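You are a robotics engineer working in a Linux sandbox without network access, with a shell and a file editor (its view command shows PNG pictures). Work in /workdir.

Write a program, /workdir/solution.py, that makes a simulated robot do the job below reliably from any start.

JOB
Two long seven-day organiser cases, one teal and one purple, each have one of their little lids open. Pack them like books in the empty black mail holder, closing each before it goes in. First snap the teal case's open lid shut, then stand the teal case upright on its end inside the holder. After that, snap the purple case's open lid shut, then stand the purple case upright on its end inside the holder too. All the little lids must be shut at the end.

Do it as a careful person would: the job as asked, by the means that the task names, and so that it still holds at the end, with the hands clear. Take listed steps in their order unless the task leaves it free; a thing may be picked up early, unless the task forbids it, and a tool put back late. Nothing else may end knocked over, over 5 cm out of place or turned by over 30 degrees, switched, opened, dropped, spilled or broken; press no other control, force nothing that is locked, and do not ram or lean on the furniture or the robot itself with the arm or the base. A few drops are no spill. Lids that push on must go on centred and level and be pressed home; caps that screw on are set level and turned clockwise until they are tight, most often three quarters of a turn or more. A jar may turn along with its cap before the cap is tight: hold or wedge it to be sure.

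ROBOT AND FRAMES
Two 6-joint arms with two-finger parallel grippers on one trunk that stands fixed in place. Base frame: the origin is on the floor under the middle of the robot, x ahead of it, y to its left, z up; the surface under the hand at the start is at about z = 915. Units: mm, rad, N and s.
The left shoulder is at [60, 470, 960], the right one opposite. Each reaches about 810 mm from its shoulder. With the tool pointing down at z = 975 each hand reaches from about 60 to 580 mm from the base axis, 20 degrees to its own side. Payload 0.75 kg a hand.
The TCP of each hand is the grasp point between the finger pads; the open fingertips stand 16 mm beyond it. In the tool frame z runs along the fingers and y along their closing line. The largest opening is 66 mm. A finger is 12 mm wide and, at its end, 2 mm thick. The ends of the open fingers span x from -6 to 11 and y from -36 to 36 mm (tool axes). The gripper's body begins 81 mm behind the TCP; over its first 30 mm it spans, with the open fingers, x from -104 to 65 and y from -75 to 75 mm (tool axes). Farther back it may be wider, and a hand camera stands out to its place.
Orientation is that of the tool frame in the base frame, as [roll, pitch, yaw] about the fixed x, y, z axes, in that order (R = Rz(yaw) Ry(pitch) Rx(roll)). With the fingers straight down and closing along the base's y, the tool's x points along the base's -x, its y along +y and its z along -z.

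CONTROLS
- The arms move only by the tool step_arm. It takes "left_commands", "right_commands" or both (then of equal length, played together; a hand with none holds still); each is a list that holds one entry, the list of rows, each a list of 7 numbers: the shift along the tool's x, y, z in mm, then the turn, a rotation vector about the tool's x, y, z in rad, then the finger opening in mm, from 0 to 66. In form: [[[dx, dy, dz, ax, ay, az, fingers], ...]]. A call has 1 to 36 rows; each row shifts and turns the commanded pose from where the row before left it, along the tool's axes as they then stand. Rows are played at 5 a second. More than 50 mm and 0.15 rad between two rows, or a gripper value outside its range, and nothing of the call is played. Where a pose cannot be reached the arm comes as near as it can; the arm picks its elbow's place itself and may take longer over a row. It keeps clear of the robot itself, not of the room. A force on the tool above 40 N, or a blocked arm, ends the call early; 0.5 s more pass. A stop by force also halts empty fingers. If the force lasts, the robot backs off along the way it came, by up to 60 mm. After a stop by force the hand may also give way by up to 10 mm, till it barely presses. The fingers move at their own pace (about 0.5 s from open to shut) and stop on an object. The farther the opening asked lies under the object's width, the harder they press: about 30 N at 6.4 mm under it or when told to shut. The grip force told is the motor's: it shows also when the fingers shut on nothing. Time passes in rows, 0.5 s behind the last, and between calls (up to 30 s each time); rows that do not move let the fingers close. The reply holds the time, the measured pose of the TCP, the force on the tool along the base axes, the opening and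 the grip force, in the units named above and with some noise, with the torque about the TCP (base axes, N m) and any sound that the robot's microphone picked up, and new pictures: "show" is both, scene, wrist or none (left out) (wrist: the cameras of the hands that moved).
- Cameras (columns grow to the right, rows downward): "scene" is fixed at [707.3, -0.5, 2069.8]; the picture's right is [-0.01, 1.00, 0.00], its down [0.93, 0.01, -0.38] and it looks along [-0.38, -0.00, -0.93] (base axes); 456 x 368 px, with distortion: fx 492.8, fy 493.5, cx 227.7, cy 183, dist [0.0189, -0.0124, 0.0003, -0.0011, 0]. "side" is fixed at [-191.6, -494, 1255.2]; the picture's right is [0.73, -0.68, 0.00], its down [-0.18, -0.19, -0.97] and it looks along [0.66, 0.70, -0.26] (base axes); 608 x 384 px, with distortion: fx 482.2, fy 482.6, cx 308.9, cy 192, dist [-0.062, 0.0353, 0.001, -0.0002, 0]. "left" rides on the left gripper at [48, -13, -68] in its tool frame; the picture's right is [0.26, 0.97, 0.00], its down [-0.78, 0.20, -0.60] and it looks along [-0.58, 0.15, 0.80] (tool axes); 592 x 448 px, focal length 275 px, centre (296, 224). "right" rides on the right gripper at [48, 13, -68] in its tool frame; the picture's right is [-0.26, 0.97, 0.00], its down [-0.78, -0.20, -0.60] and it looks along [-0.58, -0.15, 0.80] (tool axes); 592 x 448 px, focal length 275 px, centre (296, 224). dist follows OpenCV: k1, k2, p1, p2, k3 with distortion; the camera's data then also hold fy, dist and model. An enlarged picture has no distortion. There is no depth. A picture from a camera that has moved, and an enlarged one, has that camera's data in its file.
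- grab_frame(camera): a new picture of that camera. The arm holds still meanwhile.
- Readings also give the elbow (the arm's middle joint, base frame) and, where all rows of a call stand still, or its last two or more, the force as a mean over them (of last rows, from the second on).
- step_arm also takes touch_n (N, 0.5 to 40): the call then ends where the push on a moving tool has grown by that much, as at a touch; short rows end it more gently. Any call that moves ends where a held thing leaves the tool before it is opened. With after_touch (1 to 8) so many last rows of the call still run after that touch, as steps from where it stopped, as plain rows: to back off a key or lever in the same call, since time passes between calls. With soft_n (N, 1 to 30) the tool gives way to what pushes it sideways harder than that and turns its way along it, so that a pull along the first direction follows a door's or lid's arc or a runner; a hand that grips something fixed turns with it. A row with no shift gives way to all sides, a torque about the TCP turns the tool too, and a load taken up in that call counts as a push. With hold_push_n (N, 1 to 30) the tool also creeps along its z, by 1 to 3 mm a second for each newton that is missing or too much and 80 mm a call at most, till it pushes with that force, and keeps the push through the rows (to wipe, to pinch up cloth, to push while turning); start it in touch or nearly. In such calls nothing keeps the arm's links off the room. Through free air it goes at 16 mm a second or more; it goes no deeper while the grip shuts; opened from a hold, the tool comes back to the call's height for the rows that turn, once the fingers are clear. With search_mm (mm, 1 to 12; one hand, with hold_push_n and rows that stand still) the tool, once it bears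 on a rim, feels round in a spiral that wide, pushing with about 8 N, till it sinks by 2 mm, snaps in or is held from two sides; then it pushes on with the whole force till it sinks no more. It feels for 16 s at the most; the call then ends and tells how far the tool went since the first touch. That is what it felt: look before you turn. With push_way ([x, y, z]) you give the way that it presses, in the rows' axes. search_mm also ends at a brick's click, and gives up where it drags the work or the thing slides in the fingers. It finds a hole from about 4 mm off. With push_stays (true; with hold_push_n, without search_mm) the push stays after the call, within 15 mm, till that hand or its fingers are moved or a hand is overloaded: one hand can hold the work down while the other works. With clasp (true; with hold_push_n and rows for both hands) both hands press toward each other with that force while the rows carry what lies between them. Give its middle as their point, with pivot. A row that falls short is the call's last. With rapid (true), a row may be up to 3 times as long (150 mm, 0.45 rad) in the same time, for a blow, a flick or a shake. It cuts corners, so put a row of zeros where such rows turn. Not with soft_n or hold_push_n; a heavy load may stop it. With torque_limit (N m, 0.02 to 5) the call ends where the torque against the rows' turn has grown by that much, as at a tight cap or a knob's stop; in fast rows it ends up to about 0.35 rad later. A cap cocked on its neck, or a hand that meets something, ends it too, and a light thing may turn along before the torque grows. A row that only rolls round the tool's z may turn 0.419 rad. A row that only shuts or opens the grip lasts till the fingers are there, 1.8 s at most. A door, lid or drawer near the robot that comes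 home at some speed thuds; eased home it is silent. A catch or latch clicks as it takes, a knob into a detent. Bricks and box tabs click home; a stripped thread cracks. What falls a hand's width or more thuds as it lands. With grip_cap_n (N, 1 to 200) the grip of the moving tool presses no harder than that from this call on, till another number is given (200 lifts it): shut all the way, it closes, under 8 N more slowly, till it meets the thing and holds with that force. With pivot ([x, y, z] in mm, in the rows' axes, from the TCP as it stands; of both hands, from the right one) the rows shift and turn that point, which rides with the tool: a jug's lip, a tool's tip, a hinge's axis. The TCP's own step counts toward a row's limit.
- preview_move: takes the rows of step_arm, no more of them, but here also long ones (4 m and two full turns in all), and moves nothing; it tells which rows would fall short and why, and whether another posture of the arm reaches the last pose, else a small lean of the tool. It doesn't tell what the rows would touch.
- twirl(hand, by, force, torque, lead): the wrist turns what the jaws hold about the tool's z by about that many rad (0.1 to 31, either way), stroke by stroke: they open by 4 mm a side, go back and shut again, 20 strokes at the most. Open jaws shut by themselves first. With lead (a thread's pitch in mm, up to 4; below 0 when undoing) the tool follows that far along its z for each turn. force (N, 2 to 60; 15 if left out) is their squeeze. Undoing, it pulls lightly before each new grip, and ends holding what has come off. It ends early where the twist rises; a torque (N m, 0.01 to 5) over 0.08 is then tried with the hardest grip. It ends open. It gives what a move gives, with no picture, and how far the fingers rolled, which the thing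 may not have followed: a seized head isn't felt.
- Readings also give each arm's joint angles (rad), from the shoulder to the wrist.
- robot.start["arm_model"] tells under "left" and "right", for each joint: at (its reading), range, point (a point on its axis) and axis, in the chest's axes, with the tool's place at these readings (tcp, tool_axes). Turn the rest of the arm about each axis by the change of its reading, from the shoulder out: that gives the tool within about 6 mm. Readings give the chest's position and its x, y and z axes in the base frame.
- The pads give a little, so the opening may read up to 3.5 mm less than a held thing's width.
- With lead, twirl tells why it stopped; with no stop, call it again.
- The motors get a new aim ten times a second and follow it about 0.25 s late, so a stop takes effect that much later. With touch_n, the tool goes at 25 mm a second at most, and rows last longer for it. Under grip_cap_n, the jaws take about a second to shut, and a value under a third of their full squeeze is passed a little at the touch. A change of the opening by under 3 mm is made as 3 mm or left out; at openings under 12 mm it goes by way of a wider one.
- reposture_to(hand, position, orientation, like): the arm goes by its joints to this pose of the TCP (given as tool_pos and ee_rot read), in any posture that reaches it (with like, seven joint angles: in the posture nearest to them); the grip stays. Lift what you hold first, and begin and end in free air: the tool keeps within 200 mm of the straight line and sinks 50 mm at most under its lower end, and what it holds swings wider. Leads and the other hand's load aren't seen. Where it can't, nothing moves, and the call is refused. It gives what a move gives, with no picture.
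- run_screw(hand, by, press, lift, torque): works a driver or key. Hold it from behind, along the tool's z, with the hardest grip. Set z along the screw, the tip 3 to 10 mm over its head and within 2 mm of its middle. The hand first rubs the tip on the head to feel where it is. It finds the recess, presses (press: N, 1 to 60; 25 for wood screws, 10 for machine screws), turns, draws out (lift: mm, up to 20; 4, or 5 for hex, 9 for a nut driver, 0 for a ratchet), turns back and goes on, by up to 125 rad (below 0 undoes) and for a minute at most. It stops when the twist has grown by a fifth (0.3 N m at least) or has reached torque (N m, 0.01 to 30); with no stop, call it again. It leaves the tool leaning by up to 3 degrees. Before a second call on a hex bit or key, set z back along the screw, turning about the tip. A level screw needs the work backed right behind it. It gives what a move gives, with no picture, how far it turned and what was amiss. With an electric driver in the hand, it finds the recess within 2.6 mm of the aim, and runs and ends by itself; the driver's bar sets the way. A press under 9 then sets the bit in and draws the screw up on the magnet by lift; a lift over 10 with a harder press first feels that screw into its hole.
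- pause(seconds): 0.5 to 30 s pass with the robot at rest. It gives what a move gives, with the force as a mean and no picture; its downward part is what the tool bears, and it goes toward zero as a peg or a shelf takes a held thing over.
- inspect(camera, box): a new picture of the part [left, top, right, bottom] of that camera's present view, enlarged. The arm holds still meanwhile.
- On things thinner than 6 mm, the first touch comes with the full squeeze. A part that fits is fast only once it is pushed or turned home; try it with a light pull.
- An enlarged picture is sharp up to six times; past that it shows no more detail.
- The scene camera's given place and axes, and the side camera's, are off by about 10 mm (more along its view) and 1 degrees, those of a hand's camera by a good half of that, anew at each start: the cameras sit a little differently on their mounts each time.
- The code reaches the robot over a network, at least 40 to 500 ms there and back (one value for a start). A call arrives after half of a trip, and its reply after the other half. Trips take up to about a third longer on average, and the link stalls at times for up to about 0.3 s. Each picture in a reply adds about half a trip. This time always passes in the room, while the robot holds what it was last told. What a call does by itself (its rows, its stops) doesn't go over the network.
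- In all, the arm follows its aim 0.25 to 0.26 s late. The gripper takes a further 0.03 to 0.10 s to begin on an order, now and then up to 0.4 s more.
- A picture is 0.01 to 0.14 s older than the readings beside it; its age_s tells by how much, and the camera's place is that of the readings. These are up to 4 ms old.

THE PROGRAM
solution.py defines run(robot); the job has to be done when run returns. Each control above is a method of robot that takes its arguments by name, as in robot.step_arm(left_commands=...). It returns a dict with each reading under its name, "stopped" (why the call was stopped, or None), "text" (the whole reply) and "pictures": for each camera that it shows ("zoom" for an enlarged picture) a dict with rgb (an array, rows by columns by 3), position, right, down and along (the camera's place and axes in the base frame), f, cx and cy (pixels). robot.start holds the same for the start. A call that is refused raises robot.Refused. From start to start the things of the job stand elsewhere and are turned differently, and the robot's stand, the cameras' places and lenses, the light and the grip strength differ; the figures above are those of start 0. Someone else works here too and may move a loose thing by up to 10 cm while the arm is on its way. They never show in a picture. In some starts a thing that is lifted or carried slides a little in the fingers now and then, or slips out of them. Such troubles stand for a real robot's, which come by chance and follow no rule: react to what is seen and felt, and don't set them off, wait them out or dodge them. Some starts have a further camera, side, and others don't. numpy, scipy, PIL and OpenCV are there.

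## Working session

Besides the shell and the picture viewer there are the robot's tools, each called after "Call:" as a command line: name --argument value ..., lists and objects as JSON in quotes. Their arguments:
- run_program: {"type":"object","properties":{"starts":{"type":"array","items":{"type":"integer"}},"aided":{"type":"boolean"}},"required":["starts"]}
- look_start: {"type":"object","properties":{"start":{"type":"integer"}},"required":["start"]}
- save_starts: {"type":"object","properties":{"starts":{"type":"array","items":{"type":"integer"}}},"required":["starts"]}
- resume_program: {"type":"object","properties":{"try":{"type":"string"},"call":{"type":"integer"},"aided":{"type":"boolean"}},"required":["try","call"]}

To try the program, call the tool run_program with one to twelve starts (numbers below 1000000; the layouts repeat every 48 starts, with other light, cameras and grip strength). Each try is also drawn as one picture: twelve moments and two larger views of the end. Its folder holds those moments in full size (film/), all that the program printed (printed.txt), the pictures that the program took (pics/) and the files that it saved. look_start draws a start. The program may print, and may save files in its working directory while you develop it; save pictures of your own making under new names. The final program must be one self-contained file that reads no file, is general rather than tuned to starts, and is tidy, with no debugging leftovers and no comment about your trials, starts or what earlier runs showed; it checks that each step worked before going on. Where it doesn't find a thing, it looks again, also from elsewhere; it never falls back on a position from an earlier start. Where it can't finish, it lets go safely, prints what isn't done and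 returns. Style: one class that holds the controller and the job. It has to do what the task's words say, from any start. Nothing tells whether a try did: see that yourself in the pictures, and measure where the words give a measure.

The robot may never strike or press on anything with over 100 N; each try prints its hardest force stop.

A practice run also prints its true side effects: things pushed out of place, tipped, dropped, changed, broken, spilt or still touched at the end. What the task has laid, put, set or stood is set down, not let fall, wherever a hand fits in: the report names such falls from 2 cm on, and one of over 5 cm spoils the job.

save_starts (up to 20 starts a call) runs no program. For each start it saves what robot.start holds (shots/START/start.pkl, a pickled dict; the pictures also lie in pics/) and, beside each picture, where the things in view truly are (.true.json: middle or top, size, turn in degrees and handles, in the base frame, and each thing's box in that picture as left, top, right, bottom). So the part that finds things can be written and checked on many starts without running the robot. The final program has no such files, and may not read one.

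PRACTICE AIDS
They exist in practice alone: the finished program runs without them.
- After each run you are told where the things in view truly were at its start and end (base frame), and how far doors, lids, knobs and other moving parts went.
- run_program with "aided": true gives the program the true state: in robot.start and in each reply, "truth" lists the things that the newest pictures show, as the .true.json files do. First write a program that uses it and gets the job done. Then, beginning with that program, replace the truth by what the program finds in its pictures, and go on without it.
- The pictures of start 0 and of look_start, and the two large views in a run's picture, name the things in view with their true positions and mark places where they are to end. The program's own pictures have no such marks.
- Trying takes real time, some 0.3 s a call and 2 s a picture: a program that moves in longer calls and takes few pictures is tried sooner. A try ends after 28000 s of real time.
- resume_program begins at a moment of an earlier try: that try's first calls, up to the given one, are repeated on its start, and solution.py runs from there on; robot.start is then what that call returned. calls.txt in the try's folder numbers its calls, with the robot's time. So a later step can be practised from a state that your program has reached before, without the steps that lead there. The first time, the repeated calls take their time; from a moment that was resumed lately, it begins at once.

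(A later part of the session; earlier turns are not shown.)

```bash
cd /workdir && sed -n 1,560p solution.py
```

```text
"""Shut the open lid of the teal and of the purple pill case and stand both in the mail holder.

Lengths are in mm, angles in rad, poses are 4x4 matrices in the robot's base frame.
A case's frame has x along it (Sunday to Saturday), y towards the hinges and z up from its underside.
The holder's frame has x along it, y towards its back plate and z up from the counter.
"""
from itertools import product
from types import SimpleNamespace as Record

import cv2
import numpy as np
from scipy.sparse.csgraph import dijkstra
from scipy.spatial.transform import Rotation

DEG = np.pi / 180
COUNTER_Z = 915.0
AHEAD = (350, 0)     # the middle of the area that is searched
COLOURS = ("teal", "purple")
MOST_STEPS = 70
MOST_SETBACKS, MOST_REPEATS = 12, 6     # since the last lid was shut or case packed; repeats are alike and in a row
MOST_MISHAPS = 7     # with a case in the fingers, before it is put back: a slide counts one, a setback three


# ---------------------------------------------------------------- poses and boxes

def turn(axis, angle):
    """Rotation matrices about the x, y or z axis (0, 1, 2)."""
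    angle = np.asarray(angle, float)
    i, j = (axis + 1) % 3, (axis + 2) % 3
    R = np.zeros(angle.shape + (3, 3))
    R[..., axis, axis] = 1
    R[..., i, i] = R[..., j, j] = np.cos(angle)
    R[..., j, i] = np.sin(angle)
    R[..., i, j] = -np.sin(angle)
    return R


def pose(R=np.eye(3), p=(0, 0, 0)):
    R, p = np.asarray(R, float), np.asarray(p, float)
    T = np.zeros(np.broadcast_shapes(R.shape[:-2], p.shape[:-1]) + (4, 4))
    T[..., :3, :3], T[..., :3, 3], T[..., 3, 3] = R, p, 1
    return T


def shift(x=0, y=0, z=0):
    return pose(p=np.stack(np.broadcast_arrays(x, y, z), -1))


def inv(T):
    R = T[..., :3, :3].swapaxes(-1, -2)
    return pose(R, -(R @ T[..., :3, 3:])[..., 0])


def apply(T, X):
    X = np.asarray(X, float)
    origin = T[..., :3, 3] if X.ndim == 1 else T[..., None, :3, 3]
    return X @ T[..., :3, :3].swapaxes(-1, -2) + origin


def twist(A, B):
    """The shift and the turn, along the base axes, that lead from pose A to pose B."""
    return np.r_[B[:3, 3] - A[:3, 3], Rotation.from_matrix(B[:3, :3] @ A[:3, :3].T).as_rotvec()]


def nudge(T, d):
    return pose(Rotation.from_rotvec(d[..., 3:]).as_matrix() @ T[:3, :3], T[:3, 3] + d[..., :3])


def size_of(d):
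    """A twist's size in mm; its turn counts as at the end of a case."""
    return max(np.linalg.norm(d[:3]), 120 * np.linalg.norm(d[3:]))


def grid(*axes):
    """All combinations of the given values, as one array for each axis."""
    return [a.ravel() for a in np.meshgrid(*axes, indexing="ij")]


def box(lo, hi, T=np.eye(4)):
    """A box as (pose of its middle, half sizes)."""
    lo, hi = np.array(lo, float), np.array(hi, float)
    return T @ pose(p=(lo + hi) / 2), (hi - lo) / 2


def moved(T, boxes):
    return [(T @ B, half) for B, half in boxes]


def gaps(P, radius, boxes):
    """The least distance between the boxes and each set of balls (P: ..., balls, 3)."""
    X = np.ascontiguousarray(np.moveaxis(P, -1, 0), np.float32)
    flat = X.reshape(3, -1)
    best = np.full(flat.shape[1], np.inf, np.float32)
    for T, half in boxes:
        B = inv(T).astype(np.float32)
        d = np.abs(B[:3, :3] @ flat + B[:3, 3:]) - half.astype(np.float32)[:, None]
        depth = np.minimum(np.maximum(np.maximum(d[0], d[1]), d[2]), 0)
        d = np.square(np.maximum(d, 0))
        best = np.minimum(best, np.sqrt(d[0] + d[1] + d[2]) + depth)
    return (best.reshape(P.shape[:-1]) - radius).min(-1)


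# ---------------------------------------------------------------- the things of the job

CASE_END, LID_PITCH, LIDS = 119.0, 34.0, 7
AJAR = 4.5 * DEG     # a lid that rests on its catch
CASE_SECTION = np.array([(22, 0), (22, 28), (-25, 39), (-30, 39), (-30, 26), (-22, 0)], float)
CASE_POINTS = np.array([(x, y, z) for x in np.linspace(-CASE_END, CASE_END, 17) for y, z in CASE_SECTION])
HOLDER_END, HOLDER_SIDE, WALL, RIM, PLATE, FLOOR = 100.0, 40.0, 3.0, 110.0, 250.0, 4.0


def title(name):
    return "the holder" if name == "holder" else f"the {name} case"


def resting_on(a, b):
    """A case's pose when it lies on the counter on corners a and b of its section."""
    y, z = CASE_SECTION[b] - CASE_SECTION[a]
    R = turn(0, -np.arctan2(z, y))
    return pose(R, (0, 0, -(CASE_POINTS @ R[2]).min()))


RESTS = np.array([resting_on(a, (a + 1) % 6) for a in (5, 0, 1, 4)])     # lids, tabs, underside or hinges on top


def face_up(T):
    """Which of the ways to rest comes nearest to a case's pose."""
    return int((RESTS[:, 2, :3] @ T[2, :3]).argmax())


def height_of(T):
    """How far a case's lowest point is above the counter."""
    return apply(T, CASE_POINTS)[..., 2].min(-1) - COUNTER_Z


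def rest_of(T):
    """What is left of a pose on the counter without its place and heading."""
    return pose(turn(2, -np.arctan2(T[1, 0], T[0, 0])) @ T[:3, :3], (0, 0, T[2, 3] - COUNTER_Z))


def lid_frame(i, angle=0.0):
    """Origin on the hinge of lid i; the lid extends along -y."""
    return pose(turn(0, -angle), (LID_PITCH * (i - 3), 22, 27))


def case_boxes(lids):
    """The body, then each lid and its tab; lids maps the open lids to their angles."""
    boxes = [box((-CASE_END, -22, 0), (CASE_END, 22, 26))]
    for i in range(LIDS):
        F = lid_frame(i, lids.get(i, 0.0))
        boxes += [box((-16.4, -52, -1), (16.4, 0, 1), F), box((-7, -51.8, 1), (7, -46.8, 12), F)]
    return boxes


def tab_boxes(lids):
    """What stands out above a case: its tabs and its open lids."""
    return [box((-17, -52, -1), (17, 0, 12), lid_frame(i, lids[i])) if i in lids else case_boxes({})[2 + 2 * i]
            for i in range(LIDS)]


def case_solid(T, lids=()):
    """A case's rough shape, as an obstacle."""
    boxes = [box((-CASE_END, -30, 0), (CASE_END, 22, 28)), box((-109, -30, 28), (109, -25, 39))]
    return moved(T, boxes + [tab_boxes(lids)[i] for i in lids])


def holder_solid(T=np.eye(4)):
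    """The pocket, taken as filled, and the back plate."""
    x, y = HOLDER_END, HOLDER_SIDE
    return [box((-x, -y, 0), (x, y - WALL, RIM), T), box((-x, y - WALL, 0), (x, y, PLATE), T)]


def holder_walls(T, thick=WALL):
    x, y = HOLDER_END - WALL, HOLDER_SIDE - WALL
    return [box((-x - thick, -y - thick, 0), (x + thick, -y, RIM), T),
            box((-x - thick, -y, 0), (-x, y, RIM), T), box((x, -y, 0), (x + thick, y, RIM), T),
            box((-HOLDER_END, y, 0), (HOLDER_END, y + thick, PLATE), T)]


def is_inside(K):
    """Whether the foot of a case at K, in the holder's frame, is in the pocket."""
    foot = min(apply(K, [(-CASE_END, 0, 13), (CASE_END, 0, 13)]), key=lambda end: end[2])
    return abs(foot[0]) < HOLDER_END and abs(foot[1]) < HOLDER_SIDE and foot[2] < RIM


def is_packed(K):
    """Whether a case at K, in the holder's frame, stands upright on the pocket's floor."""
    return is_inside(K) and abs(K[2, 0]) > np.cos(8 * DEG) and K[2, 3] < FLOOR + CASE_END + 20


# The workplace, in the frame of the holder where it is first seen, at the counter's corner.
COUNTER_FROM, COUNTER_TO = (-112, -700), (378, 33)
WORK_AREA = (-130, -330, 0), (330, 40, 40)
KEEP_OUT = [box((378, -700, -400), (900, 280, 900)),     # the fridge
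            box((-25, -900, 425), (400, -330, 900)),     # the wall cabinet
            box((0, -700, 0), (380, -340, 150)),         # tubes and bottles
            box((235, -450, 0), (380, -235, 190))]       # tall jars
ROBOT_STAND = [box((-400, -700, 700), (210, 700, 865)), box((-190, -40, 860), (-110, 40, 2000))]
UNSEEN = [box((-900, -900, 700), (300, -600, 2000)), box((-900, 720, 700), (300, 900, 2000)),
          box((-900, -900, 700), (-300, 900, 2000))]     # beside and behind the robot


def on_counter(P, margins=(0, 0, 0, 0)):
    """Whether points (x, y) of the workplace lie over the counter, so far inside its edges."""
    return (P > np.add(COUNTER_FROM, margins[:2])).all(-1) & (P < np.subtract(COUNTER_TO, margins[2:])).all(-1)


# ---------------------------------------------------------------- the arms

SHOULDER = {"left": np.array([60.0, 470, 960]), "right": np.array([60.0, -470, 960])}
MIRROR = {"left": np.array([-1.0, 1, 1, -1, 1, -1]), "right": np.ones(6)}
UPPER, CRANK, FORE, HAND = 300.0, 60.0, 300.0, 199.7
JOINT_MIN = np.array([-3.054, -1.815, 0.45, -3.054, 0.15, -3.054])   # clear of the stretched elbow and wrist
JOINT_MAX = np.array([3.054, 1.222, 2.9, 3.054, 2.199, 3.054])
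STRETCHED = 0.85     # with the elbow bent less, the friction of shoulder and elbow may read as a collision
WIDE_OPEN = 66.0
DOWN = np.diag([1.0, -1, -1])     # a tool that points down
TIP_CORNERS = np.array([(x, y, 18) for x in (-3, 9) for y in (-2.5, 2.5)])     # of the shut fingers


def forward(side, q):
    """The tool's pose and the corners of the arm (shoulder, crank, elbow, wrist) for joint angles q."""
    a = np.moveaxis(np.asarray(q) * MIRROR[side], -1, 0)
    waist = turn(2, a[0])
    upper, fore = waist @ turn(1, a[1]), waist @ turn(1, a[1] + a[2])
    crank = SHOULDER[side] + UPPER * upper[..., 2]
    elbow = crank + CRANK * upper[..., 0]
    wrist = elbow + FORE * fore[..., 2]
    R = fore @ turn(2, a[3]) @ turn(1, a[4]) @ turn(2, a[5])
    return pose(R, wrist + HAND * R[..., 2]), (SHOULDER[side], crank, elbow, wrist)


def inverse(side, T):
    """Joint angles for tool poses, with the elbow up and the wrist bent forward; nan if out of reach."""
    upper, crank = np.hypot(UPPER, CRANK), np.arctan2(CRANK, UPPER)
    w = T[..., :3, 3] - HAND * T[..., :3, 2] - SHOULDER[side]
    d = np.linalg.norm(w, axis=-1)
    d = np.where((d > 60) & (d < upper + FORE), d, np.nan)
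    waist = np.arctan2(w[..., 1], w[..., 0])
    lift = np.arccos(w[..., 2] / d) - np.arccos((upper ** 2 + d ** 2 - FORE ** 2) / (2 * upper * d)) - crank
    bend = np.pi - np.arccos((upper ** 2 + FORE ** 2 - d ** 2) / (2 * upper * FORE)) + crank
    M = (turn(2, waist) @ turn(1, lift + bend)).swapaxes(-1, -2) @ T[..., :3, :3]
    wrist = (np.arctan2(M[..., 1, 2], M[..., 0, 2]), np.arccos(np.clip(M[..., 2, 2], -1, 1)),
             np.arctan2(M[..., 2, 1], -M[..., 2, 0]))
    return np.stack([waist, lift, bend, *wrist], -1) * MIRROR[side]


def tool_jacobian(side, q):
    """How the tool shifts and turns, along its own axes, as each joint (column) turns."""
    T = forward(side, q + 1e-4 * np.eye(7, 6))[0]
    return np.transpose([twist(np.eye(4), inv(T[6]) @ turned) for turned in T[:6]]) / 1e-4


def slack(side, q):
    """How far each joint's command has to lead it before it turns; the shoulder's friction grows with its load."""
    shoulder, _, _, wrist = forward(side, q)[1]
    return np.array([1, 5 + 0.02 * np.linalg.norm((wrist - shoulder)[:2]), 5, 1.5, 2.5, 2]) / 1000


def leeway(q):
    """How far joint angles stay inside their ranges."""
    return np.nan_to_num(np.minimum(q - JOINT_MIN, JOINT_MAX - q).min(-1), nan=-1)


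def finger_balls(opening):
    """Both fingers as balls (x, y, z, radius) in the tool frame."""
    balls = []
    for z in (16, 10, 4, -3, -11, -20, -30, -42, -55, -68):
        x0, x1 = np.interp(z, (-75, -52, 18), (-22, -27, -3)), np.interp(z, (-75, -45, 18), (26, 33, 9))
        y0, y1 = np.interp(z, (-55, 18), (6, 0)), np.interp(z, (-45, 18), (28, 2.5))
        r = max(2, (y1 - y0) / 2)
        for x, s in product(np.linspace(x0 + 0.8 * r, x1 - 0.8 * r, 3), (-1, 1)):
            balls.append((x, s * (opening + y0 + y1) / 2, z, r))
    return np.array(balls)


def palm_balls(side):
    """The gripper's rail, camera, motor, bracket and wrist as balls in the tool frame."""
    lens = 13 if side == "right" else -13
    balls = [(x, y, -87, 15) for x in (-11, 15) for y in np.linspace(-66, 66, 7)]
    balls += [(52 + x, lens + y, -78, 11) for x in (-4, 4) for y in (-4, 4)] + [(40, lens, -87, 14)]
    balls += [(x, 0, -117, 25) for x in (-20, -2)]
    balls += [(x, y, z, 17) for x, z in ((-55, -118), (-77, -120), (-100, -112)) for y in (-11, 11)]
    return np.array(balls + [(0, 0, z, 33) for z in (-150, -175, -200)], float)


def link_balls(corners):
    """The centres and radii of balls along the upper arm and the forearm."""
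    shoulder, crank, elbow, wrist = (c[..., None, :] for c in corners)
    t = np.linspace(0, 1, 13)[:, None]
    centres = np.concatenate([shoulder + t[2::2] * (crank - shoulder), elbow + t * (wrist - elbow)], -2)
    return centres, np.r_[np.full(6, 33.0), np.interp(t[:, 0], (0, 0.25, 0.55, 0.75), (38, 24, 24, 31))]


def arm_balls(side, q, opening, skew):
    """The centres and radii of balls that fill the arm and its hand, for joint angles q."""
    T, corners = forward(side, q)
    hand = np.vstack([finger_balls(opening), palm_balls(side)])
    links, radii = link_balls(corners)
    return np.concatenate([apply(T @ skew, hand[:, :3]), links], -2), np.r_[hand[:, 3], radii]


def arm_solid(side, q):
    """An arm's rough shape, as an obstacle."""
    T, (shoulder, crank, elbow, wrist) = forward(side, q)
    boxes = [box((-115, -80, -230), (65, 80, 20), T), box(shoulder - (100, 100, 100), shoulder + (100, 100, 40))]
    for a, b in ((shoulder, crank), (elbow, wrist)):
        R = Rotation.align_vectors(b - a, (0, 0, 1))[0].as_matrix()
        boxes.append(box((-40, -40, -40), (40, 40, 340), pose(R, a)))
    return boxes


def gaps_to_own_arm(P, radius, corners):
    """The least distance between balls at the hand and the arm's base, upper arm and forearm."""
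    shoulder, crank, elbow, wrist = (c[..., None, :] for c in corners)
    least = np.linalg.norm(P - shoulder + (0, 0, 40), axis=-1) - 110
    for a, b, r in ((shoulder, crank, 35), (elbow, wrist, 28)):
        t = np.clip(((P - a) * (b - a)).sum(-1, keepdims=True) / 300 ** 2, 0, 1)
        least = np.minimum(least, np.linalg.norm(P - a - t * (b - a), axis=-1) - r)
    return (least - radius).min(-1)


# ---------------------------------------------------------------- pictures

def make_view(picture):
    """A picture, undistorted and white-balanced, with its camera's matrix K and given pose T."""
    K = np.array([[picture["f"], 0, picture["cx"] - 0.5],
                  [0, picture.get("fy", picture["f"]), picture["cy"] - 0.5], [0, 0, 1]])
    rgb = np.ascontiguousarray(picture["rgb"])
    if picture.get("dist") is not None:
        rgb = cv2.undistort(rgb, K, np.array(picture["dist"], float))
    im = cv2.GaussianBlur(rgb.astype(np.float32), (0, 0), 0.7)
    some = im[::3, ::3].reshape(-1, 3)
    grey = some[(some.mean(1) > 70) & (some.max(1) < 250) & (np.ptp(some, axis=1) < 0.3 * some.mean(1))]
    if len(grey) > 100:
        grey = grey[grey.mean(1) >= np.median(grey.mean(1))]
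        im /= np.median(grey / grey.mean(1, keepdims=True), 0)
    R = Rotation.from_matrix(np.c_[picture["right"], picture["down"], picture["along"]]).as_matrix()
    return Record(T=pose(R, picture["position"]), K=K, im=im, size=np.array(im.shape[1::-1]))


def likeness(im, name):
    """How surely, from 0 to 1, pixels have the colour of the thing named."""
    r, g, b = np.moveaxis(im, -1, 0)
    y = (r + g + b) / 3 + 25
    if name == "teal":
        like = ((np.minimum(g, b + 0.05 * y) - r - np.maximum(0, b - g - 0.12 * y)) / y - 0.06) / 0.11
    elif name == "purple":
        like = np.minimum(np.minimum(r + 0.08 * y, b) - g - np.maximum(0, r - b), 4 * (r - g) + 0.1 * y) / y * 10 - 1
    else:
        like = np.log(150 / (np.maximum(np.maximum(r, g), b) + 4)) / 3.2
    return np.clip(like, 0, 1)


def project(view, X):
    return X[..., :2] / np.maximum(X[..., 2:], 1) * view.K.diagonal()[:2] + view.K[:2, 2]


def rays_through(view, u):
    return np.c_[(u - view.K[:2, 2]) / view.K.diagonal()[:2], np.ones(len(u))]


def sample(im, u):
    """An image's values at the places u (sets, points, 2); zero outside it."""
    parts = np.array_split(np.asarray(u, np.float32), len(u) // 30000 + 1)
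    return np.concatenate([cv2.remap(im, part, None, cv2.INTER_LINEAR) for part in parts])


def cast(boxes, origin, rays):
    """For each ray, the first box that it hits (or -1), how far along the ray, and on which axis' face."""
    which, far, axis = np.full(len(rays), -1), np.full(len(rays), np.inf), np.zeros(len(rays), int)
    for i, (T, half) in enumerate(boxes):
        o, d = (origin - T[:3, 3]) @ T[:3, :3], rays @ T[:3, :3]
        d[np.abs(d) < 1e-9] = 1e-9
        entries = (-np.sign(d) * half - o) / d
        entry = entries.max(1)
        hit = (entry < ((np.sign(d) * half - o) / d).min(1)) & (entry > 0) & (entry < far)
        which[hit], far[hit], axis[hit] = i, entry[hit], entries[hit].argmax(1)
    return which, far, axis


def depth_map(view, eye, centres, radii, boxes):
    """For a camera at 'eye', how near the given balls and boxes are at each pixel, or close beside it."""
    w, h = view.size // 4
    X, depth = apply(inv(eye), centres), np.full((h, w), 1e4, np.float32)
    for i in np.argsort(-X[:, 2]):
        if X[i, 2] > radii[i] + 12:
            u = np.clip(project(view, X[i]) / 4, -1e4, 1e4).round().astype(int).tolist()
            cv2.circle(depth, u, int(radii[i] * view.K[0, 0] / X[i, 2] / 4 + 0.7), X[i, 2], -1)
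    rays = rays_through(view, np.c_[tuple(grid(np.arange(h), np.arange(w))[::-1])] * 4 + 1.5)
    depth = np.minimum(depth, cast(moved(inv(eye), boxes), np.zeros(3), rays)[1].reshape(h, w).astype(np.float32))
    return cv2.resize(cv2.erode(depth, np.ones((3, 3))), view.size.tolist(), interpolation=cv2.INTER_NEAREST)


# ---------------------------------------------------------------- matching a thing's shape to a picture
# A sight is one thing in one picture: its name and open lids, the view, the depth of what may hide it,
# and the chains of frames that lead to the camera (eye) and to the thing. M is its pose before the camera.

def edge_points(boxes, step):
    """Points along the boxes' edges, with the edges' directions and the ways that point out of the box."""
    found = []
    for (T, half), k, s, t in product(boxes, range(3), (-1, 1), (-1, 1)):
        if half[k] >= 2:
            n = max(1, int(2 * half[k] / step))
            out = np.roll([0, s, t], k)
            X = out * half + np.outer((2 * np.arange(n) + 1) / n - 1, np.eye(3)[k] * half)
            found.append(np.c_[apply(T, X), np.tile(np.r_[T[:3, k], T[:3, :3] @ out], (n, 1))])
    return np.split(np.vstack(found), 3, 1)


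def mouth_points(step):
    """Like edge_points, round the holder's mouth."""
    x, y = HOLDER_END - WALL, HOLDER_SIDE - WALL
    P, D, out = edge_points([box((-x, -y, RIM), (x, y, RIM))], step)
    return P[out[:, 2] > 0], D[out[:, 2] > 0], out[out[:, 2] > 0] * (1, 1, 0)


def finger_points(opening):
    """Like edge_points, along the fingers' outline as their own camera sees it."""
    lines = [((18.2, 20.7, -30), (8.3, 0.2, 18), (0, 1, 0.3), np.linspace(0.25, 0.96, 20)),
             ((8.3, -0.2, 18), (-1.7, -0.3, 17.8), (0, -1, 1), np.linspace(0.25, 0.8, 6)),
             ((-1.7, -0.3, 17.8), (-17.8, 3.9, -30), (-1, -1, 0), np.linspace(0.04, 0.9, 20))]
    found = []
    for s, (a, b, out, shares) in product((-1, 1), lines if opening > 20 else lines[:1]):
        way = np.subtract(b, a)
        found += [np.array([a + t * way + (0, opening / 2, 0), way / np.linalg.norm(way), out]) * (1, s, 1)
                  for t in shares]
    return np.swapaxes(found, 0, 1)


def rough_fit(sight, M):
    """How well poses M fill a thing's outline with its colour and leave the surroundings free of it."""
    if sight.name == "holder":
        P, _, out = map(np.vstack, zip(edge_points(holder_solid(), 60), mouth_points(18)))
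        margin, gain, least = 7, 4, 0.3
    else:
        P, _, out = edge_points([box((-CASE_END, -26, 0), (CASE_END, 22, 28))], 22)
        margin, gain, least = 7, 0.7, 0.45
    like, scores = likeness(sight.view.im, sight.name), []
    for part in np.array_split(M, len(M) // 5000 + 1):
        X = apply(part, P - margin * out)
        u = project(sight.view, X)
        inner, outer = sample(like, u), sample(like, project(sight.view, apply(part, P + margin * out)))
        score = np.clip(gain * (inner - outer), -1, 1) + 0.3 * inner + np.minimum(inner / least - 1, 0)
        scores.append((score * (sample(sight.depth, u) > np.maximum(X[..., 2], 1))).mean(1))
    return np.concatenate(scores)


def finger_contrast(sight, M):
    """How well the fingers' outline, at poses M, follows steps of brightness in a picture."""
    (P, _, out), Y = finger_points(sight.opening), np.log(sight.view.im.max(2) + 10)
    inner, outer = (sample(Y, project(sight.view, apply(M, P + s * out))) for s in (-0.6, 0.6))
    return np.minimum(np.maximum((outer - inner) / 0.5, (inner - outer) / 0.8), 1).mean(1)


def seen_edges(sight, M, boxes, P, D):
    """Of edge points P with directions D, those in sight: indices, pixels, normals, what lies on each side."""
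    view, X, eye = sight.view, apply(M, P), inv(M)[:3, 3]
    u = project(view, X)
    along = project(view, X + D @ M[:3, :3].T) - u
    length = np.linalg.norm(along, axis=1)
    ok = (X[:, 2] > 15) & (u > 6).all(1) & (u < view.size - 7).all(1) & (length * X[:, 2] > 0.2 * view.K[0, 0])
    i = np.flatnonzero(ok & (sample(sight.depth, u[None])[0] > X[:, 2]))
    i = i[cast(boxes, eye, P[i] - eye)[1] > 1 - 1 / X[i, 2]]
    n = along[i] / length[i, None] @ [[0, 1], [-1, 0]]
    return i, u[i], n, [cast(boxes, eye, rays_through(view, u[i] + s * n) @ M[:3, :3]) for s in (-1.5, 1.5)]


def profiles(view, u, n, reach):
    """The picture along the normals n through the pixels u."""
    steps, along = np.arange(-reach - 5, reach + 6)[:, None], n @ [[0, 1], [-1, 0]]
    places = [np.clip((u + k * along)[:, None] + steps * n[:, None], 0, view.size - 1) for k in (-1.5, 0, 1.5)]
    return sum(sample(view.im, place) for place in places) / 3


def ahead(A, *steps):
    """The mean of profiles A so many pixels farther along."""
    return sum(np.roll(A, -k, axis=1) for k in steps) / len(steps)


def best_steps(P, u, n, score, fine, least):
    """The match of edge points P: in each profile the best scoring place, refined on the peak of 'fine'."""
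    reach, row = score.shape[1] // 2 - 5, np.arange(len(score))
    steps = np.arange(-reach - 5, reach + 6)
    k = (score * np.exp(-0.6 * (steps / reach) ** 2) * (np.abs(steps) <= reach)).argmax(1)
    value, k = score[row, k], np.clip(k, 2, len(steps) - 3)
    k += np.argmax([fine[row, k + j] for j in (-1, 0, 1)], 0) - 1
    a, b, c = (fine[row, k + j] for j in (-1, 0, 1))
    offset = steps[k] + np.clip(0.5 * (a - c) / np.minimum(a - 2 * b + c, -1e-6), -0.5, 0.5)
    return Record(P=P, n=n, u=u + offset[:, None] * n, weight=np.clip(2 * value, 0, 1) * (value > least))


def match_case(sight, M, reach):
    """A case's outline and, once it is nearly in place, the lids' borders and the seams between them."""
    boxes, scale = case_boxes(sight.lids), sight.view.K[0, 0] / max(60, np.linalg.norm(M[:3, 3]))
    P, D, _ = edge_points(boxes, np.clip(6 / scale, 2.5, 6))
    seams = [(LID_PITCH * (i - 2.5), y, 27.8) for i in range(LIDS - 1) if not {i, i + 1} & set(sight.lids)
             for y in np.linspace(-27, 19, 12)]
    is_seam = np.r_[np.zeros(len(P), bool), np.ones(len(seams), bool)]
    P, D = np.vstack([P] + seams), np.vstack([D] + [(0, 1, 0)] * len(seams))
    i, u, n, (A, B) = seen_edges(sight, M, boxes, P, D)
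    a, b = (np.where(which < 0, 0, 1 + which % 2) for which, _, _ in (A, B))    # nothing, body or tab, lid
    n[a < b] *= -1
    in_seam = (np.abs(P[i, 0] % LID_PITCH - 17) < 1.5) & (np.abs(P[i, 0]) < 110) & (P[i, 2] < 29) & (D[i, 1] > 0.9)
    outline = ~in_seam & (a * b == 0) & (a + b > 0)
    border = ~in_seam & (a * b == 2) & (np.where(a < b, B[2], A[2]) == 2)
    keep = outline | (reach <= 8) & (is_seam[i] | border)
    if keep.sum() < 8:
        return None
    i, u, n, outline = i[keep], u[keep], n[keep], outline[keep, None]
    I, seam = profiles(sight.view, u, n, reach), is_seam[i, None]
    C, Y = likeness(I, sight.name), np.log(I.mean(2) + 15)
    slope = np.linalg.norm(ahead(I, 1) - ahead(I, -1), axis=2)
    inner, outer, w = ahead(C, -2, -3), ahead(C, 2, 3), int(np.clip(round(1.3 * scale + 0.5), 2, 4))
    edge = np.maximum(inner - outer, 0) * np.minimum(1, 0.4 + slope / 60) * (1 + slope / 400)
    fall = 2 * np.maximum(ahead(Y, -1) - ahead(Y, 1), 0) * inner * outer
    dip = 3 * np.maximum(np.minimum(ahead(Y, w), ahead(Y, -w)) - Y, 0) * ahead(C, w) * ahead(C, -w)
    score = np.where(outline, edge, np.where(seam, dip, fall))
    return best_steps(P[i], u, n, score, np.where(seam, -Y, slope), 0.2)


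def match_dark(sight, M, reach):
    """The outline of the black fingers, or that of the black holder and of its mouth, which is darker still."""
    if sight.name in LENSES:
        boxes, (P, D, out) = [], finger_points(sight.opening)
        count, reach = len(P), min(reach, 4)
    else:
        boxes, step = holder_solid(), np.clip(6 * np.linalg.norm(M[:3, 3]) / sight.view.K[0, 0], 3, 8)
        P, D, out = map(np.vstack, zip(mouth_points(step), edge_points(boxes, step)))
        count = len(mouth_points(step)[0])
    i, u, n, (A, B) = seen_edges(sight, M, boxes, P, D)
    outward = ((project(sight.view, apply(M, P[i] + out[i])) - u) * n).sum(1) > 0
    n[np.where(i < count, ~outward, A[0] < 0)] *= -1
    keep = (i < count) != ((A[0] < 0) != (B[0] < 0))
    if keep.sum() < 8:
        return None
    G = profiles(sight.view, u[keep], n[keep], reach).max(2)
    Y, dark = np.log(G + 10), np.clip((120 - np.minimum(ahead(G, -2), ahead(G, -3))) / 40, 0, 1)
    rise = np.maximum(ahead(Y, 1, 2) - ahead(Y, -1, -2), 0) * dark
    return best_steps(P[i][keep], u[keep], n[keep], rise, ahead(G, 1) - ahead(G, -1), 0.18)


def match(sight, M, reach):
    return (match_case if sight.name in COLOURS else match_dark)(sight, M, reach)


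def misses(view, M, found):
    """How many pixels the edges found lie beside those of the thing at M."""
    return ((found.u - project(view, apply(M, found.P))) * found.n).sum(1)


def agreement(sight, M):
    """How many edge points of a thing at M are seen in their place, and how many were looked for."""
    found = match(sight, M, 4)
    if found is None:
        return np.zeros(2)
    return np.array([((np.abs(misses(sight.view, M, found)) < 1.6) & (found.weight > 0)).sum(), len(found.P)])


# ---------------------------------------------------------------- the belief about where everything is
```

```bash
cd /workdir && sed -n 560,860p solution.py
```

```text
# ---------------------------------------------------------------- the belief about where everything is
# It holds the poses of the fixed cameras, of each real hand against its reading, of each hand's lens
# and of the things, and each arm's true joint angles less their readings, with the covariance of all errors.

LENSES = ("left lens", "right lens")
FRAMES = ("scene", "side", "left", "right", "holder") + LENSES + COLOURS
OFFSETS = ("left joints", "right joints")
BLOCK = {name: slice(6 * i, 6 * i + 6) for i, name in enumerate(FRAMES + OFFSETS)}
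LEVEL = np.array([1, 1, 0.03, 0.01, 0.01, 0.4])      # the doubt about a thing that lies on the counter
ANYHOW = np.array([1, 1, 0.7, 0.7, 0.7, 0.7])       # and about one that may have turned any way


def loosen(belief, name, spread):
    """Add to the doubt about a frame's shifts (mm) and turns (degrees) along its parent's axes."""
    belief.cov[BLOCK[name], BLOCK[name]] += np.diag((np.asarray(spread) * np.repeat([1, DEG], 3)) ** 2)


def assume(belief, name, T, spread):
    belief.pose[name] = T
    belief.cov[BLOCK[name]] = belief.cov[:, BLOCK[name]] = 0
    loosen(belief, name, spread)


def blank_belief():
    return Record(pose=dict.fromkeys(FRAMES, np.eye(4)), offsets=dict.fromkeys(OFFSETS, np.zeros(6)),
                  cov=np.diag(np.repeat([1, (1.3 * DEG) ** 2], (6 * len(FRAMES), 6 * len(OFFSETS)))))


def copy_of(belief):
    return Record(pose=dict(belief.pose), offsets=dict(belief.offsets), cov=belief.cov.copy())


def carry_over(belief, side, change):
    """Let a hand's error follow its joints' offsets to a posture in which the tool's jacobian differs by 'change'."""
    F = np.eye(len(belief.cov))
    F[BLOCK[side], BLOCK[side + " joints"]] = change
    belief.pose[side] = nudge(belief.pose[side], change @ belief.offsets[side + " joints"])
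    belief.cov = F @ belief.cov @ F.T


def chained(belief, chain):
    """The pose at the end of a chain of given poses and named frames."""
    T = np.eye(4)
    for link in chain:
        T = T @ (belief.pose[link] if isinstance(link, str) else link)
    return T


def relation(belief, sight):
    """A thing's pose before the camera, and how that follows the errors of the frames."""
    to_camera = inv(chained(belief, sight.eye))
    M, J = to_camera @ chained(belief, sight.thing), np.zeros((6, len(belief.cov)))
    for chain, sign in ((sight.thing, 1), (sight.eye, -1)):
        for k, link in enumerate(chain):
            if isinstance(link, str):
                parent = to_camera @ chained(belief, chain[:k])
                R, lever = parent[:3, :3], M[:3, 3] - (parent @ belief.pose[link])[:3, 3]
                J[:, BLOCK[link]] += sign * np.block([[R, np.cross(R.T, lever).T], [0 * R, R]])
    return M, J


def rough_pose(belief, sight):
    """The pose before the camera, among those that the belief allows, that fits the picture best."""
    M, J = relation(belief, sight)
    root, best = np.linalg.cholesky(J @ belief.cov @ J.T + 1e-9 * np.eye(6)), np.zeros(6)
    for scale in (1.3, 0.6, 0.3, 0.15):
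        draws = best + scale * np.vstack([np.zeros(6), np.random.default_rng(int(100 * scale)).normal(size=(500, 6))])
        best = draws[(rough_fit(sight, nudge(M, draws @ root.T)) - 0.002 * (draws ** 2).sum(1)).argmax()]
    return nudge(M, root @ best)


def rough_errors(belief, sights, count):
    """Distinct errors of the frames, among those that the belief allows, that best fit one camera's sights."""
    relations, rng = [relation(belief, sight) for sight in sights], np.random.default_rng(0)
    scene = relation(belief, Record(eye=sights[0].eye, thing=["holder"]))[1]
    basis = np.linalg.solve(np.linalg.cholesky(scene @ belief.cov @ scene.T), scene @ belief.cov)

    def fit(draws):
        fits = [rough_fit(sight, nudge(M, draws @ basis @ J.T)) for sight, (M, J) in zip(sights, relations)]
        return sum(fits) - 0.002 * (draws ** 2).sum(1)

    draws = rng.normal(0, 1.3, (6000, 6))
    scores = fit(draws)
    for _ in range(count):
        best = draws[scores.argmax()]
        scores[np.linalg.norm(draws - best, axis=1) < 1.5] = -np.inf
        for scale in (0.3, 0.12):
            near = best + rng.normal(0, scale, (150, 6))
            best = near[fit(near).argmax()]
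        yield best @ basis


def corrected(belief, errors):
    return {name: nudge(belief.pose[name], errors[BLOCK[name]]) for name in FRAMES}


def adjusted(belief, sights, start=None):
    """The belief that fits both the old one and the sights; the search may start from given errors of the frames."""
    new, prior = copy_of(belief), np.linalg.inv(belief.cov)
    offset = np.zeros(len(prior)) if start is None else start
    new.pose, rough = corrected(belief, offset), [sight for sight in sights if sight.name in COLOURS and start is None]
    for reach in [None] * bool(rough) + [14, 8, 5, 3]:
        if reach is None:
            matches = [(sight, match(sight, rough_pose(new, sight), 14)) for sight in rough]
        else:
            matches = [(sight, match(sight, relation(new, sight)[0], reach)) for sight in sights]
        for width in (40, 15, 6, 3) if reach is None else np.maximum(reach / np.array([2, 3, 4]), 0.9):
            A, b = prior.copy(), -prior @ offset
            for sight, found in matches:
                if found is not None:
                    M, J = relation(new, sight)
                    X, r = apply(M, found.P), misses(sight.view, M, found)
                    g = found.n * sight.view.K.diagonal()[:2] / X[:, 2:]
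                    g = np.c_[g, -(g * X[:, :2]).sum(1) / X[:, 2]]
                    J = np.c_[g, np.cross(X - M[:3, 3], g)] @ J
                    weight = found.weight / (1 + (r / width) ** 2) ** 2 / (2 * min(width, 2)) ** 2
                    A, b = A + J.T @ (J * weight[:, None]), b + J.T @ (r * weight)
            offset = offset + np.linalg.solve(A, b)
            new.pose = corrected(belief, offset)
    new.offsets = {name: belief.offsets[name] + offset[BLOCK[name]] for name in OFFSETS}
    new.cov = np.linalg.inv(A)
    return new


def poses_on_counter(belief, sights, rests, around, reach):
    """Poses on the counter, in any of the ways to rest, at the spots where the sights show a thing's colour."""
    steps = np.arange(-reach, reach + 1, 14)
    x, y = grid(around[0] + steps, around[1] + steps)
    spots, likes = np.c_[x, y, 0 * x + COUNTER_Z], np.zeros(len(x))
    for sight in sights:
        X = apply(inv(chained(belief, sight.eye)), spots + (0, 0, RIM if sight.name == "holder" else 20))
        like, u = cv2.dilate(likeness(sight.view.im, sight.name), np.ones((9, 9))), project(sight.view, X)[None]
        likes += np.where(sample(sight.depth, u) > X[:, 2], sample(like, u), 0.5)[0] / len(sights)
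    spots = spots[np.argsort(-likes)[:np.clip((likes > 0.45).sum(), 20, 900 / np.sqrt(len(rests))).astype(int)]]
    spot, yaw, rest = grid(np.arange(len(spots)), np.arange(0, 360, 10) * DEG, np.arange(len(rests)))
    return pose(turn(2, yaw), spots[spot]) @ np.array(rests)[rest]


def propped_rests():
    """The ways in which a case can lie with one end on something."""
    T = (pose(turn(1, np.array([-28, -17, -8, 8, 17, 28]) * DEG))[:, None] @ RESTS).reshape(-1, 4, 4)
    return shift(z=-COUNTER_Z - height_of(T)) @ T


def poses_in_holder(lean):
    """Poses, in the holder's frame, in which a case may stand in it, leaning along it by roughly that angle."""
    x, y, across, along, facing, end = np.random.default_rng(0).uniform(-1, 1, (6, 50000))
    R = turn(1, lean + 21 * DEG * along) @ turn(0, 18 * DEG * across ** 3) @ turn(2, np.pi * facing)
    K = pose(R @ turn(1, np.sign(end) * np.pi / 2), np.c_[90 * x, 25 * y, 0 * x] + CASE_END * R[:, :, 2]) @ shift(z=-13)
    K = shift(z=FLOOR - COUNTER_Z - height_of(K)) @ K
    return K[gaps(apply(K, CASE_POINTS), 0, holder_walls(np.eye(4), 60)) > -6]


def poses_in_hand(slip):
    """Poses to which a case may have slid in the fingers from 'slip'."""
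    rng = np.random.default_rng(0)
    spread = np.array([20, 2, 20, 8 * DEG, 35 * DEG, 8 * DEG]) * rng.uniform(0.1, 1.3, (8000, 1))
    return nudge(slip, spread * rng.normal(size=spread.shape))


def lens_poses(given, sights):
    """The few distinct poses of a hand's lens, near the given one, that fit its sights of the fingers best."""
    rng = np.random.default_rng(0)
    T = shift(*rng.normal(0, 5.5, (3, 8000))) @ given
    scores = sum(finger_contrast(sight, inv(T)) for sight in sights)
    for _ in range(4):
        near = shift(*rng.normal(0, 1, (3, 300))) @ T[scores.argmax()]
        scores[np.linalg.norm(T[:, :3, 3] - near[:, :3, 3].mean(0), axis=1) < 4] = -np.inf
        yield near[sum(finger_contrast(sight, inv(near)) for sight in sights).argmax()]


def fit_at(belief, sights, T):
    """The rough fit of a thing to its sights for each of the poses T of its frame."""
    trial = Record(pose={**belief.pose, sights[0].name: T})
    return sum(rough_fit(sight, inv(chained(belief, sight.eye)) @ chained(trial, sight.thing)) for sight in sights)


def best_fits(belief, sights, T, count, free=LEVEL):
    """The distinct poses, near those given and changed only in the 'free' ways, that fit the sights best."""
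    draws = np.random.default_rng(0).normal(size=(300, 6)) * free * np.repeat([1, DEG], 3)
    scores, places = fit_at(belief, sights, T), []
    for _ in range(count):
        best = T[scores.argmax()]
        alike = np.einsum("nij,ij->n", T[:, :3, :3], best[:3, :3]) > 2.7
        scores[alike & (np.linalg.norm(T[:, :3, 3] - best[:3, 3], axis=1) < 45)] = -np.inf
        for scale in (7, 3):
            near = nudge(best, scale * draws)
            best = near[fit_at(belief, sights, near).argmax()]
        places.append(best)
    return np.array(places)[np.argsort(-fit_at(belief, sights, np.array(places)))]


def edge_counts(belief, sights):
    return sum(agreement(sight, relation(belief, sight)[0]) for sight in sights)


def support(belief, sights):
    """The edge points seen in their place, less those that are missing; few of these count, as a view may be barred."""
    return sum(max(edge_counts(belief, [sight]) @ (2, -1), -30) for sight in sights)


def share_seen(belief, sights):
    seen, sought = edge_counts(belief, sights)
    return (seen + 2) / (sought + 4)


def realigned(belief, mount, sights, own):
    """Like adjusted, after a wide search for the pose of the frame that carries the camera with the 'own' sights."""
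    doubtful = copy_of(belief)
    loosen(doubtful, mount, (6, 6, 6, 1.5, 1.5, 1.5))
    start = max(rough_errors(doubtful, own, 14), key=lambda errors: support(adjusted(doubtful, own, errors), own))
    return adjusted(doubtful, sights, start)


def with_lids(sights, lids):
    return [Record(**{**vars(sight), "lids": lids}) for sight in sights]


def read_lids(belief, sights, angles=(70,), fewest=0):
    """The open lids of a case, with their angles, as they fit the sights best."""
    lids, score = {}, support(belief, with_lids(sights, {}))
    while True:
        options = [{**lids, i: angle * DEG} for i in range(LIDS) if i not in lids for angle in angles]
        scores = [support(belief, with_lids(sights, option)) for option in options]
        if len(lids) >= fewest and max(scores, default=-np.inf) < score + 20:
            return lids
        lids, score = options[int(np.argmax(scores))], max(scores)


def refitted(belief, sights, T, spread):
    """The belief that fits the sights of a thing which is taken to be near T."""
    guess = copy_of(belief)
    assume(guess, sights[0].name, T, spread)
    return adjusted(guess, with_lids(sights, {}))


def identify(belief, sights, places, spread, fewest_lids=0):
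    """Of the places where a thing may be, the one best borne out, with the belief and the open lids there."""
    results = []
    for T in places:
        fitted = refitted(belief, sights, T, spread)
        may_be_open = sights[0].name in COLOURS and T[2, 2] > -0.5
        lids = read_lids(fitted, sights, fewest=fewest_lids) if may_be_open else {}
        seen = with_lids(sights, lids)
        results.append(Record(score=support(fitted, seen), share=share_seen(fitted, seen), belief=fitted, lids=lids))
    return max(results, key=lambda result: result.score)


def spun(belief, sights, T):
    """The best fitting pose of a case about the same long axis as at T; a rough fit can't tell how it faces."""
    spin, end = grid(np.arange(0, 360, 24) * DEG, (0, np.pi))
    spins, score = shift(0, -2, 15) @ pose(turn(2, end) @ turn(0, spin)) @ shift(0, 2, -15), -np.inf
    for _ in range(3):
        fits = [refitted(belief, sights, place, 6 * ANYHOW) for place in T @ spins]
        scores = [support(fit, sights) for fit in fits]
        if max(scores) < score + 5:
            break
        T, score = fits[np.argmax(scores)].pose[sights[0].name], max(scores)
    return T


# ---------------------------------------------------------------- planning
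# A plan's risk adds up how near it comes to obstacles and to the ends of the joints' ranges.

def risk_of(clearance):
    return np.exp(np.minimum((10 - clearance) / 5, 20))


def safest(plans):
    return min(plans, key=lambda plan: plan.risk)


def joints_for(arm, T):
    """Joint angles that bring the real hand to poses T; arm.skew leads from the read pose to the real one."""
    return inverse(arm.side, T @ inv(arm.skew))


def path_risk(arm, T, opening, world):
    """Risk of short tool paths T (paths, poses, 4, 4)."""
    q = joints_for(arm, T)
    room = leeway(q).min(1)
    room[~(np.abs(np.diff(q, axis=1)).max((1, 2), initial=0) < 1.2)] = -1
    ok = np.flatnonzero(room > 0.03)
    risk = np.full(len(T), np.inf)
    fingers, palm = finger_balls(opening), palm_balls(arm.side)
    tips = np.interp(fingers[:, 2], (-10, 16), (2, 12))      # the tips are meant to come near the counter
    for part in np.array_split(ok, len(ok) // 300 + 1):
        corners = forward(arm.side, q[part])[1]
        links, radii = link_balls(corners)
        F, P = apply(T[part], fingers[:, :3]), apply(T[part], palm[:, :3])
        solid = world.fixed + world.holder + arm.avoid
        clear = [gaps(F, fingers[:, 3], solid + world.standing), gaps(F, fingers[:, 3] - tips, [world.counter]),
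                 gaps(P, palm[:, 3], solid + world.standing + [world.counter]) - 3,
                 gaps(links, radii, solid + world.standing + [world.counter]) - 5,
                 gaps_to_own_arm(P[..., :-3, :], palm[:-3, 3], corners) + 8]
        if world.lying:
            clear += [gaps(F, fingers[:, 3], world.lying) + 8, gaps(P, palm[:, 3], world.lying)]
        risk[part] = sum(risk_of(c.min(1)) for c in clear)
    risk[ok] += np.exp((0.05 - room[ok]) / 0.08) + np.exp((0.09 - room[ok]) / 0.025)
    for S in world.shunned:
        alike = np.einsum("...ij,ij", T[..., :3, :3], S[:3, :3]) > 2.96
```

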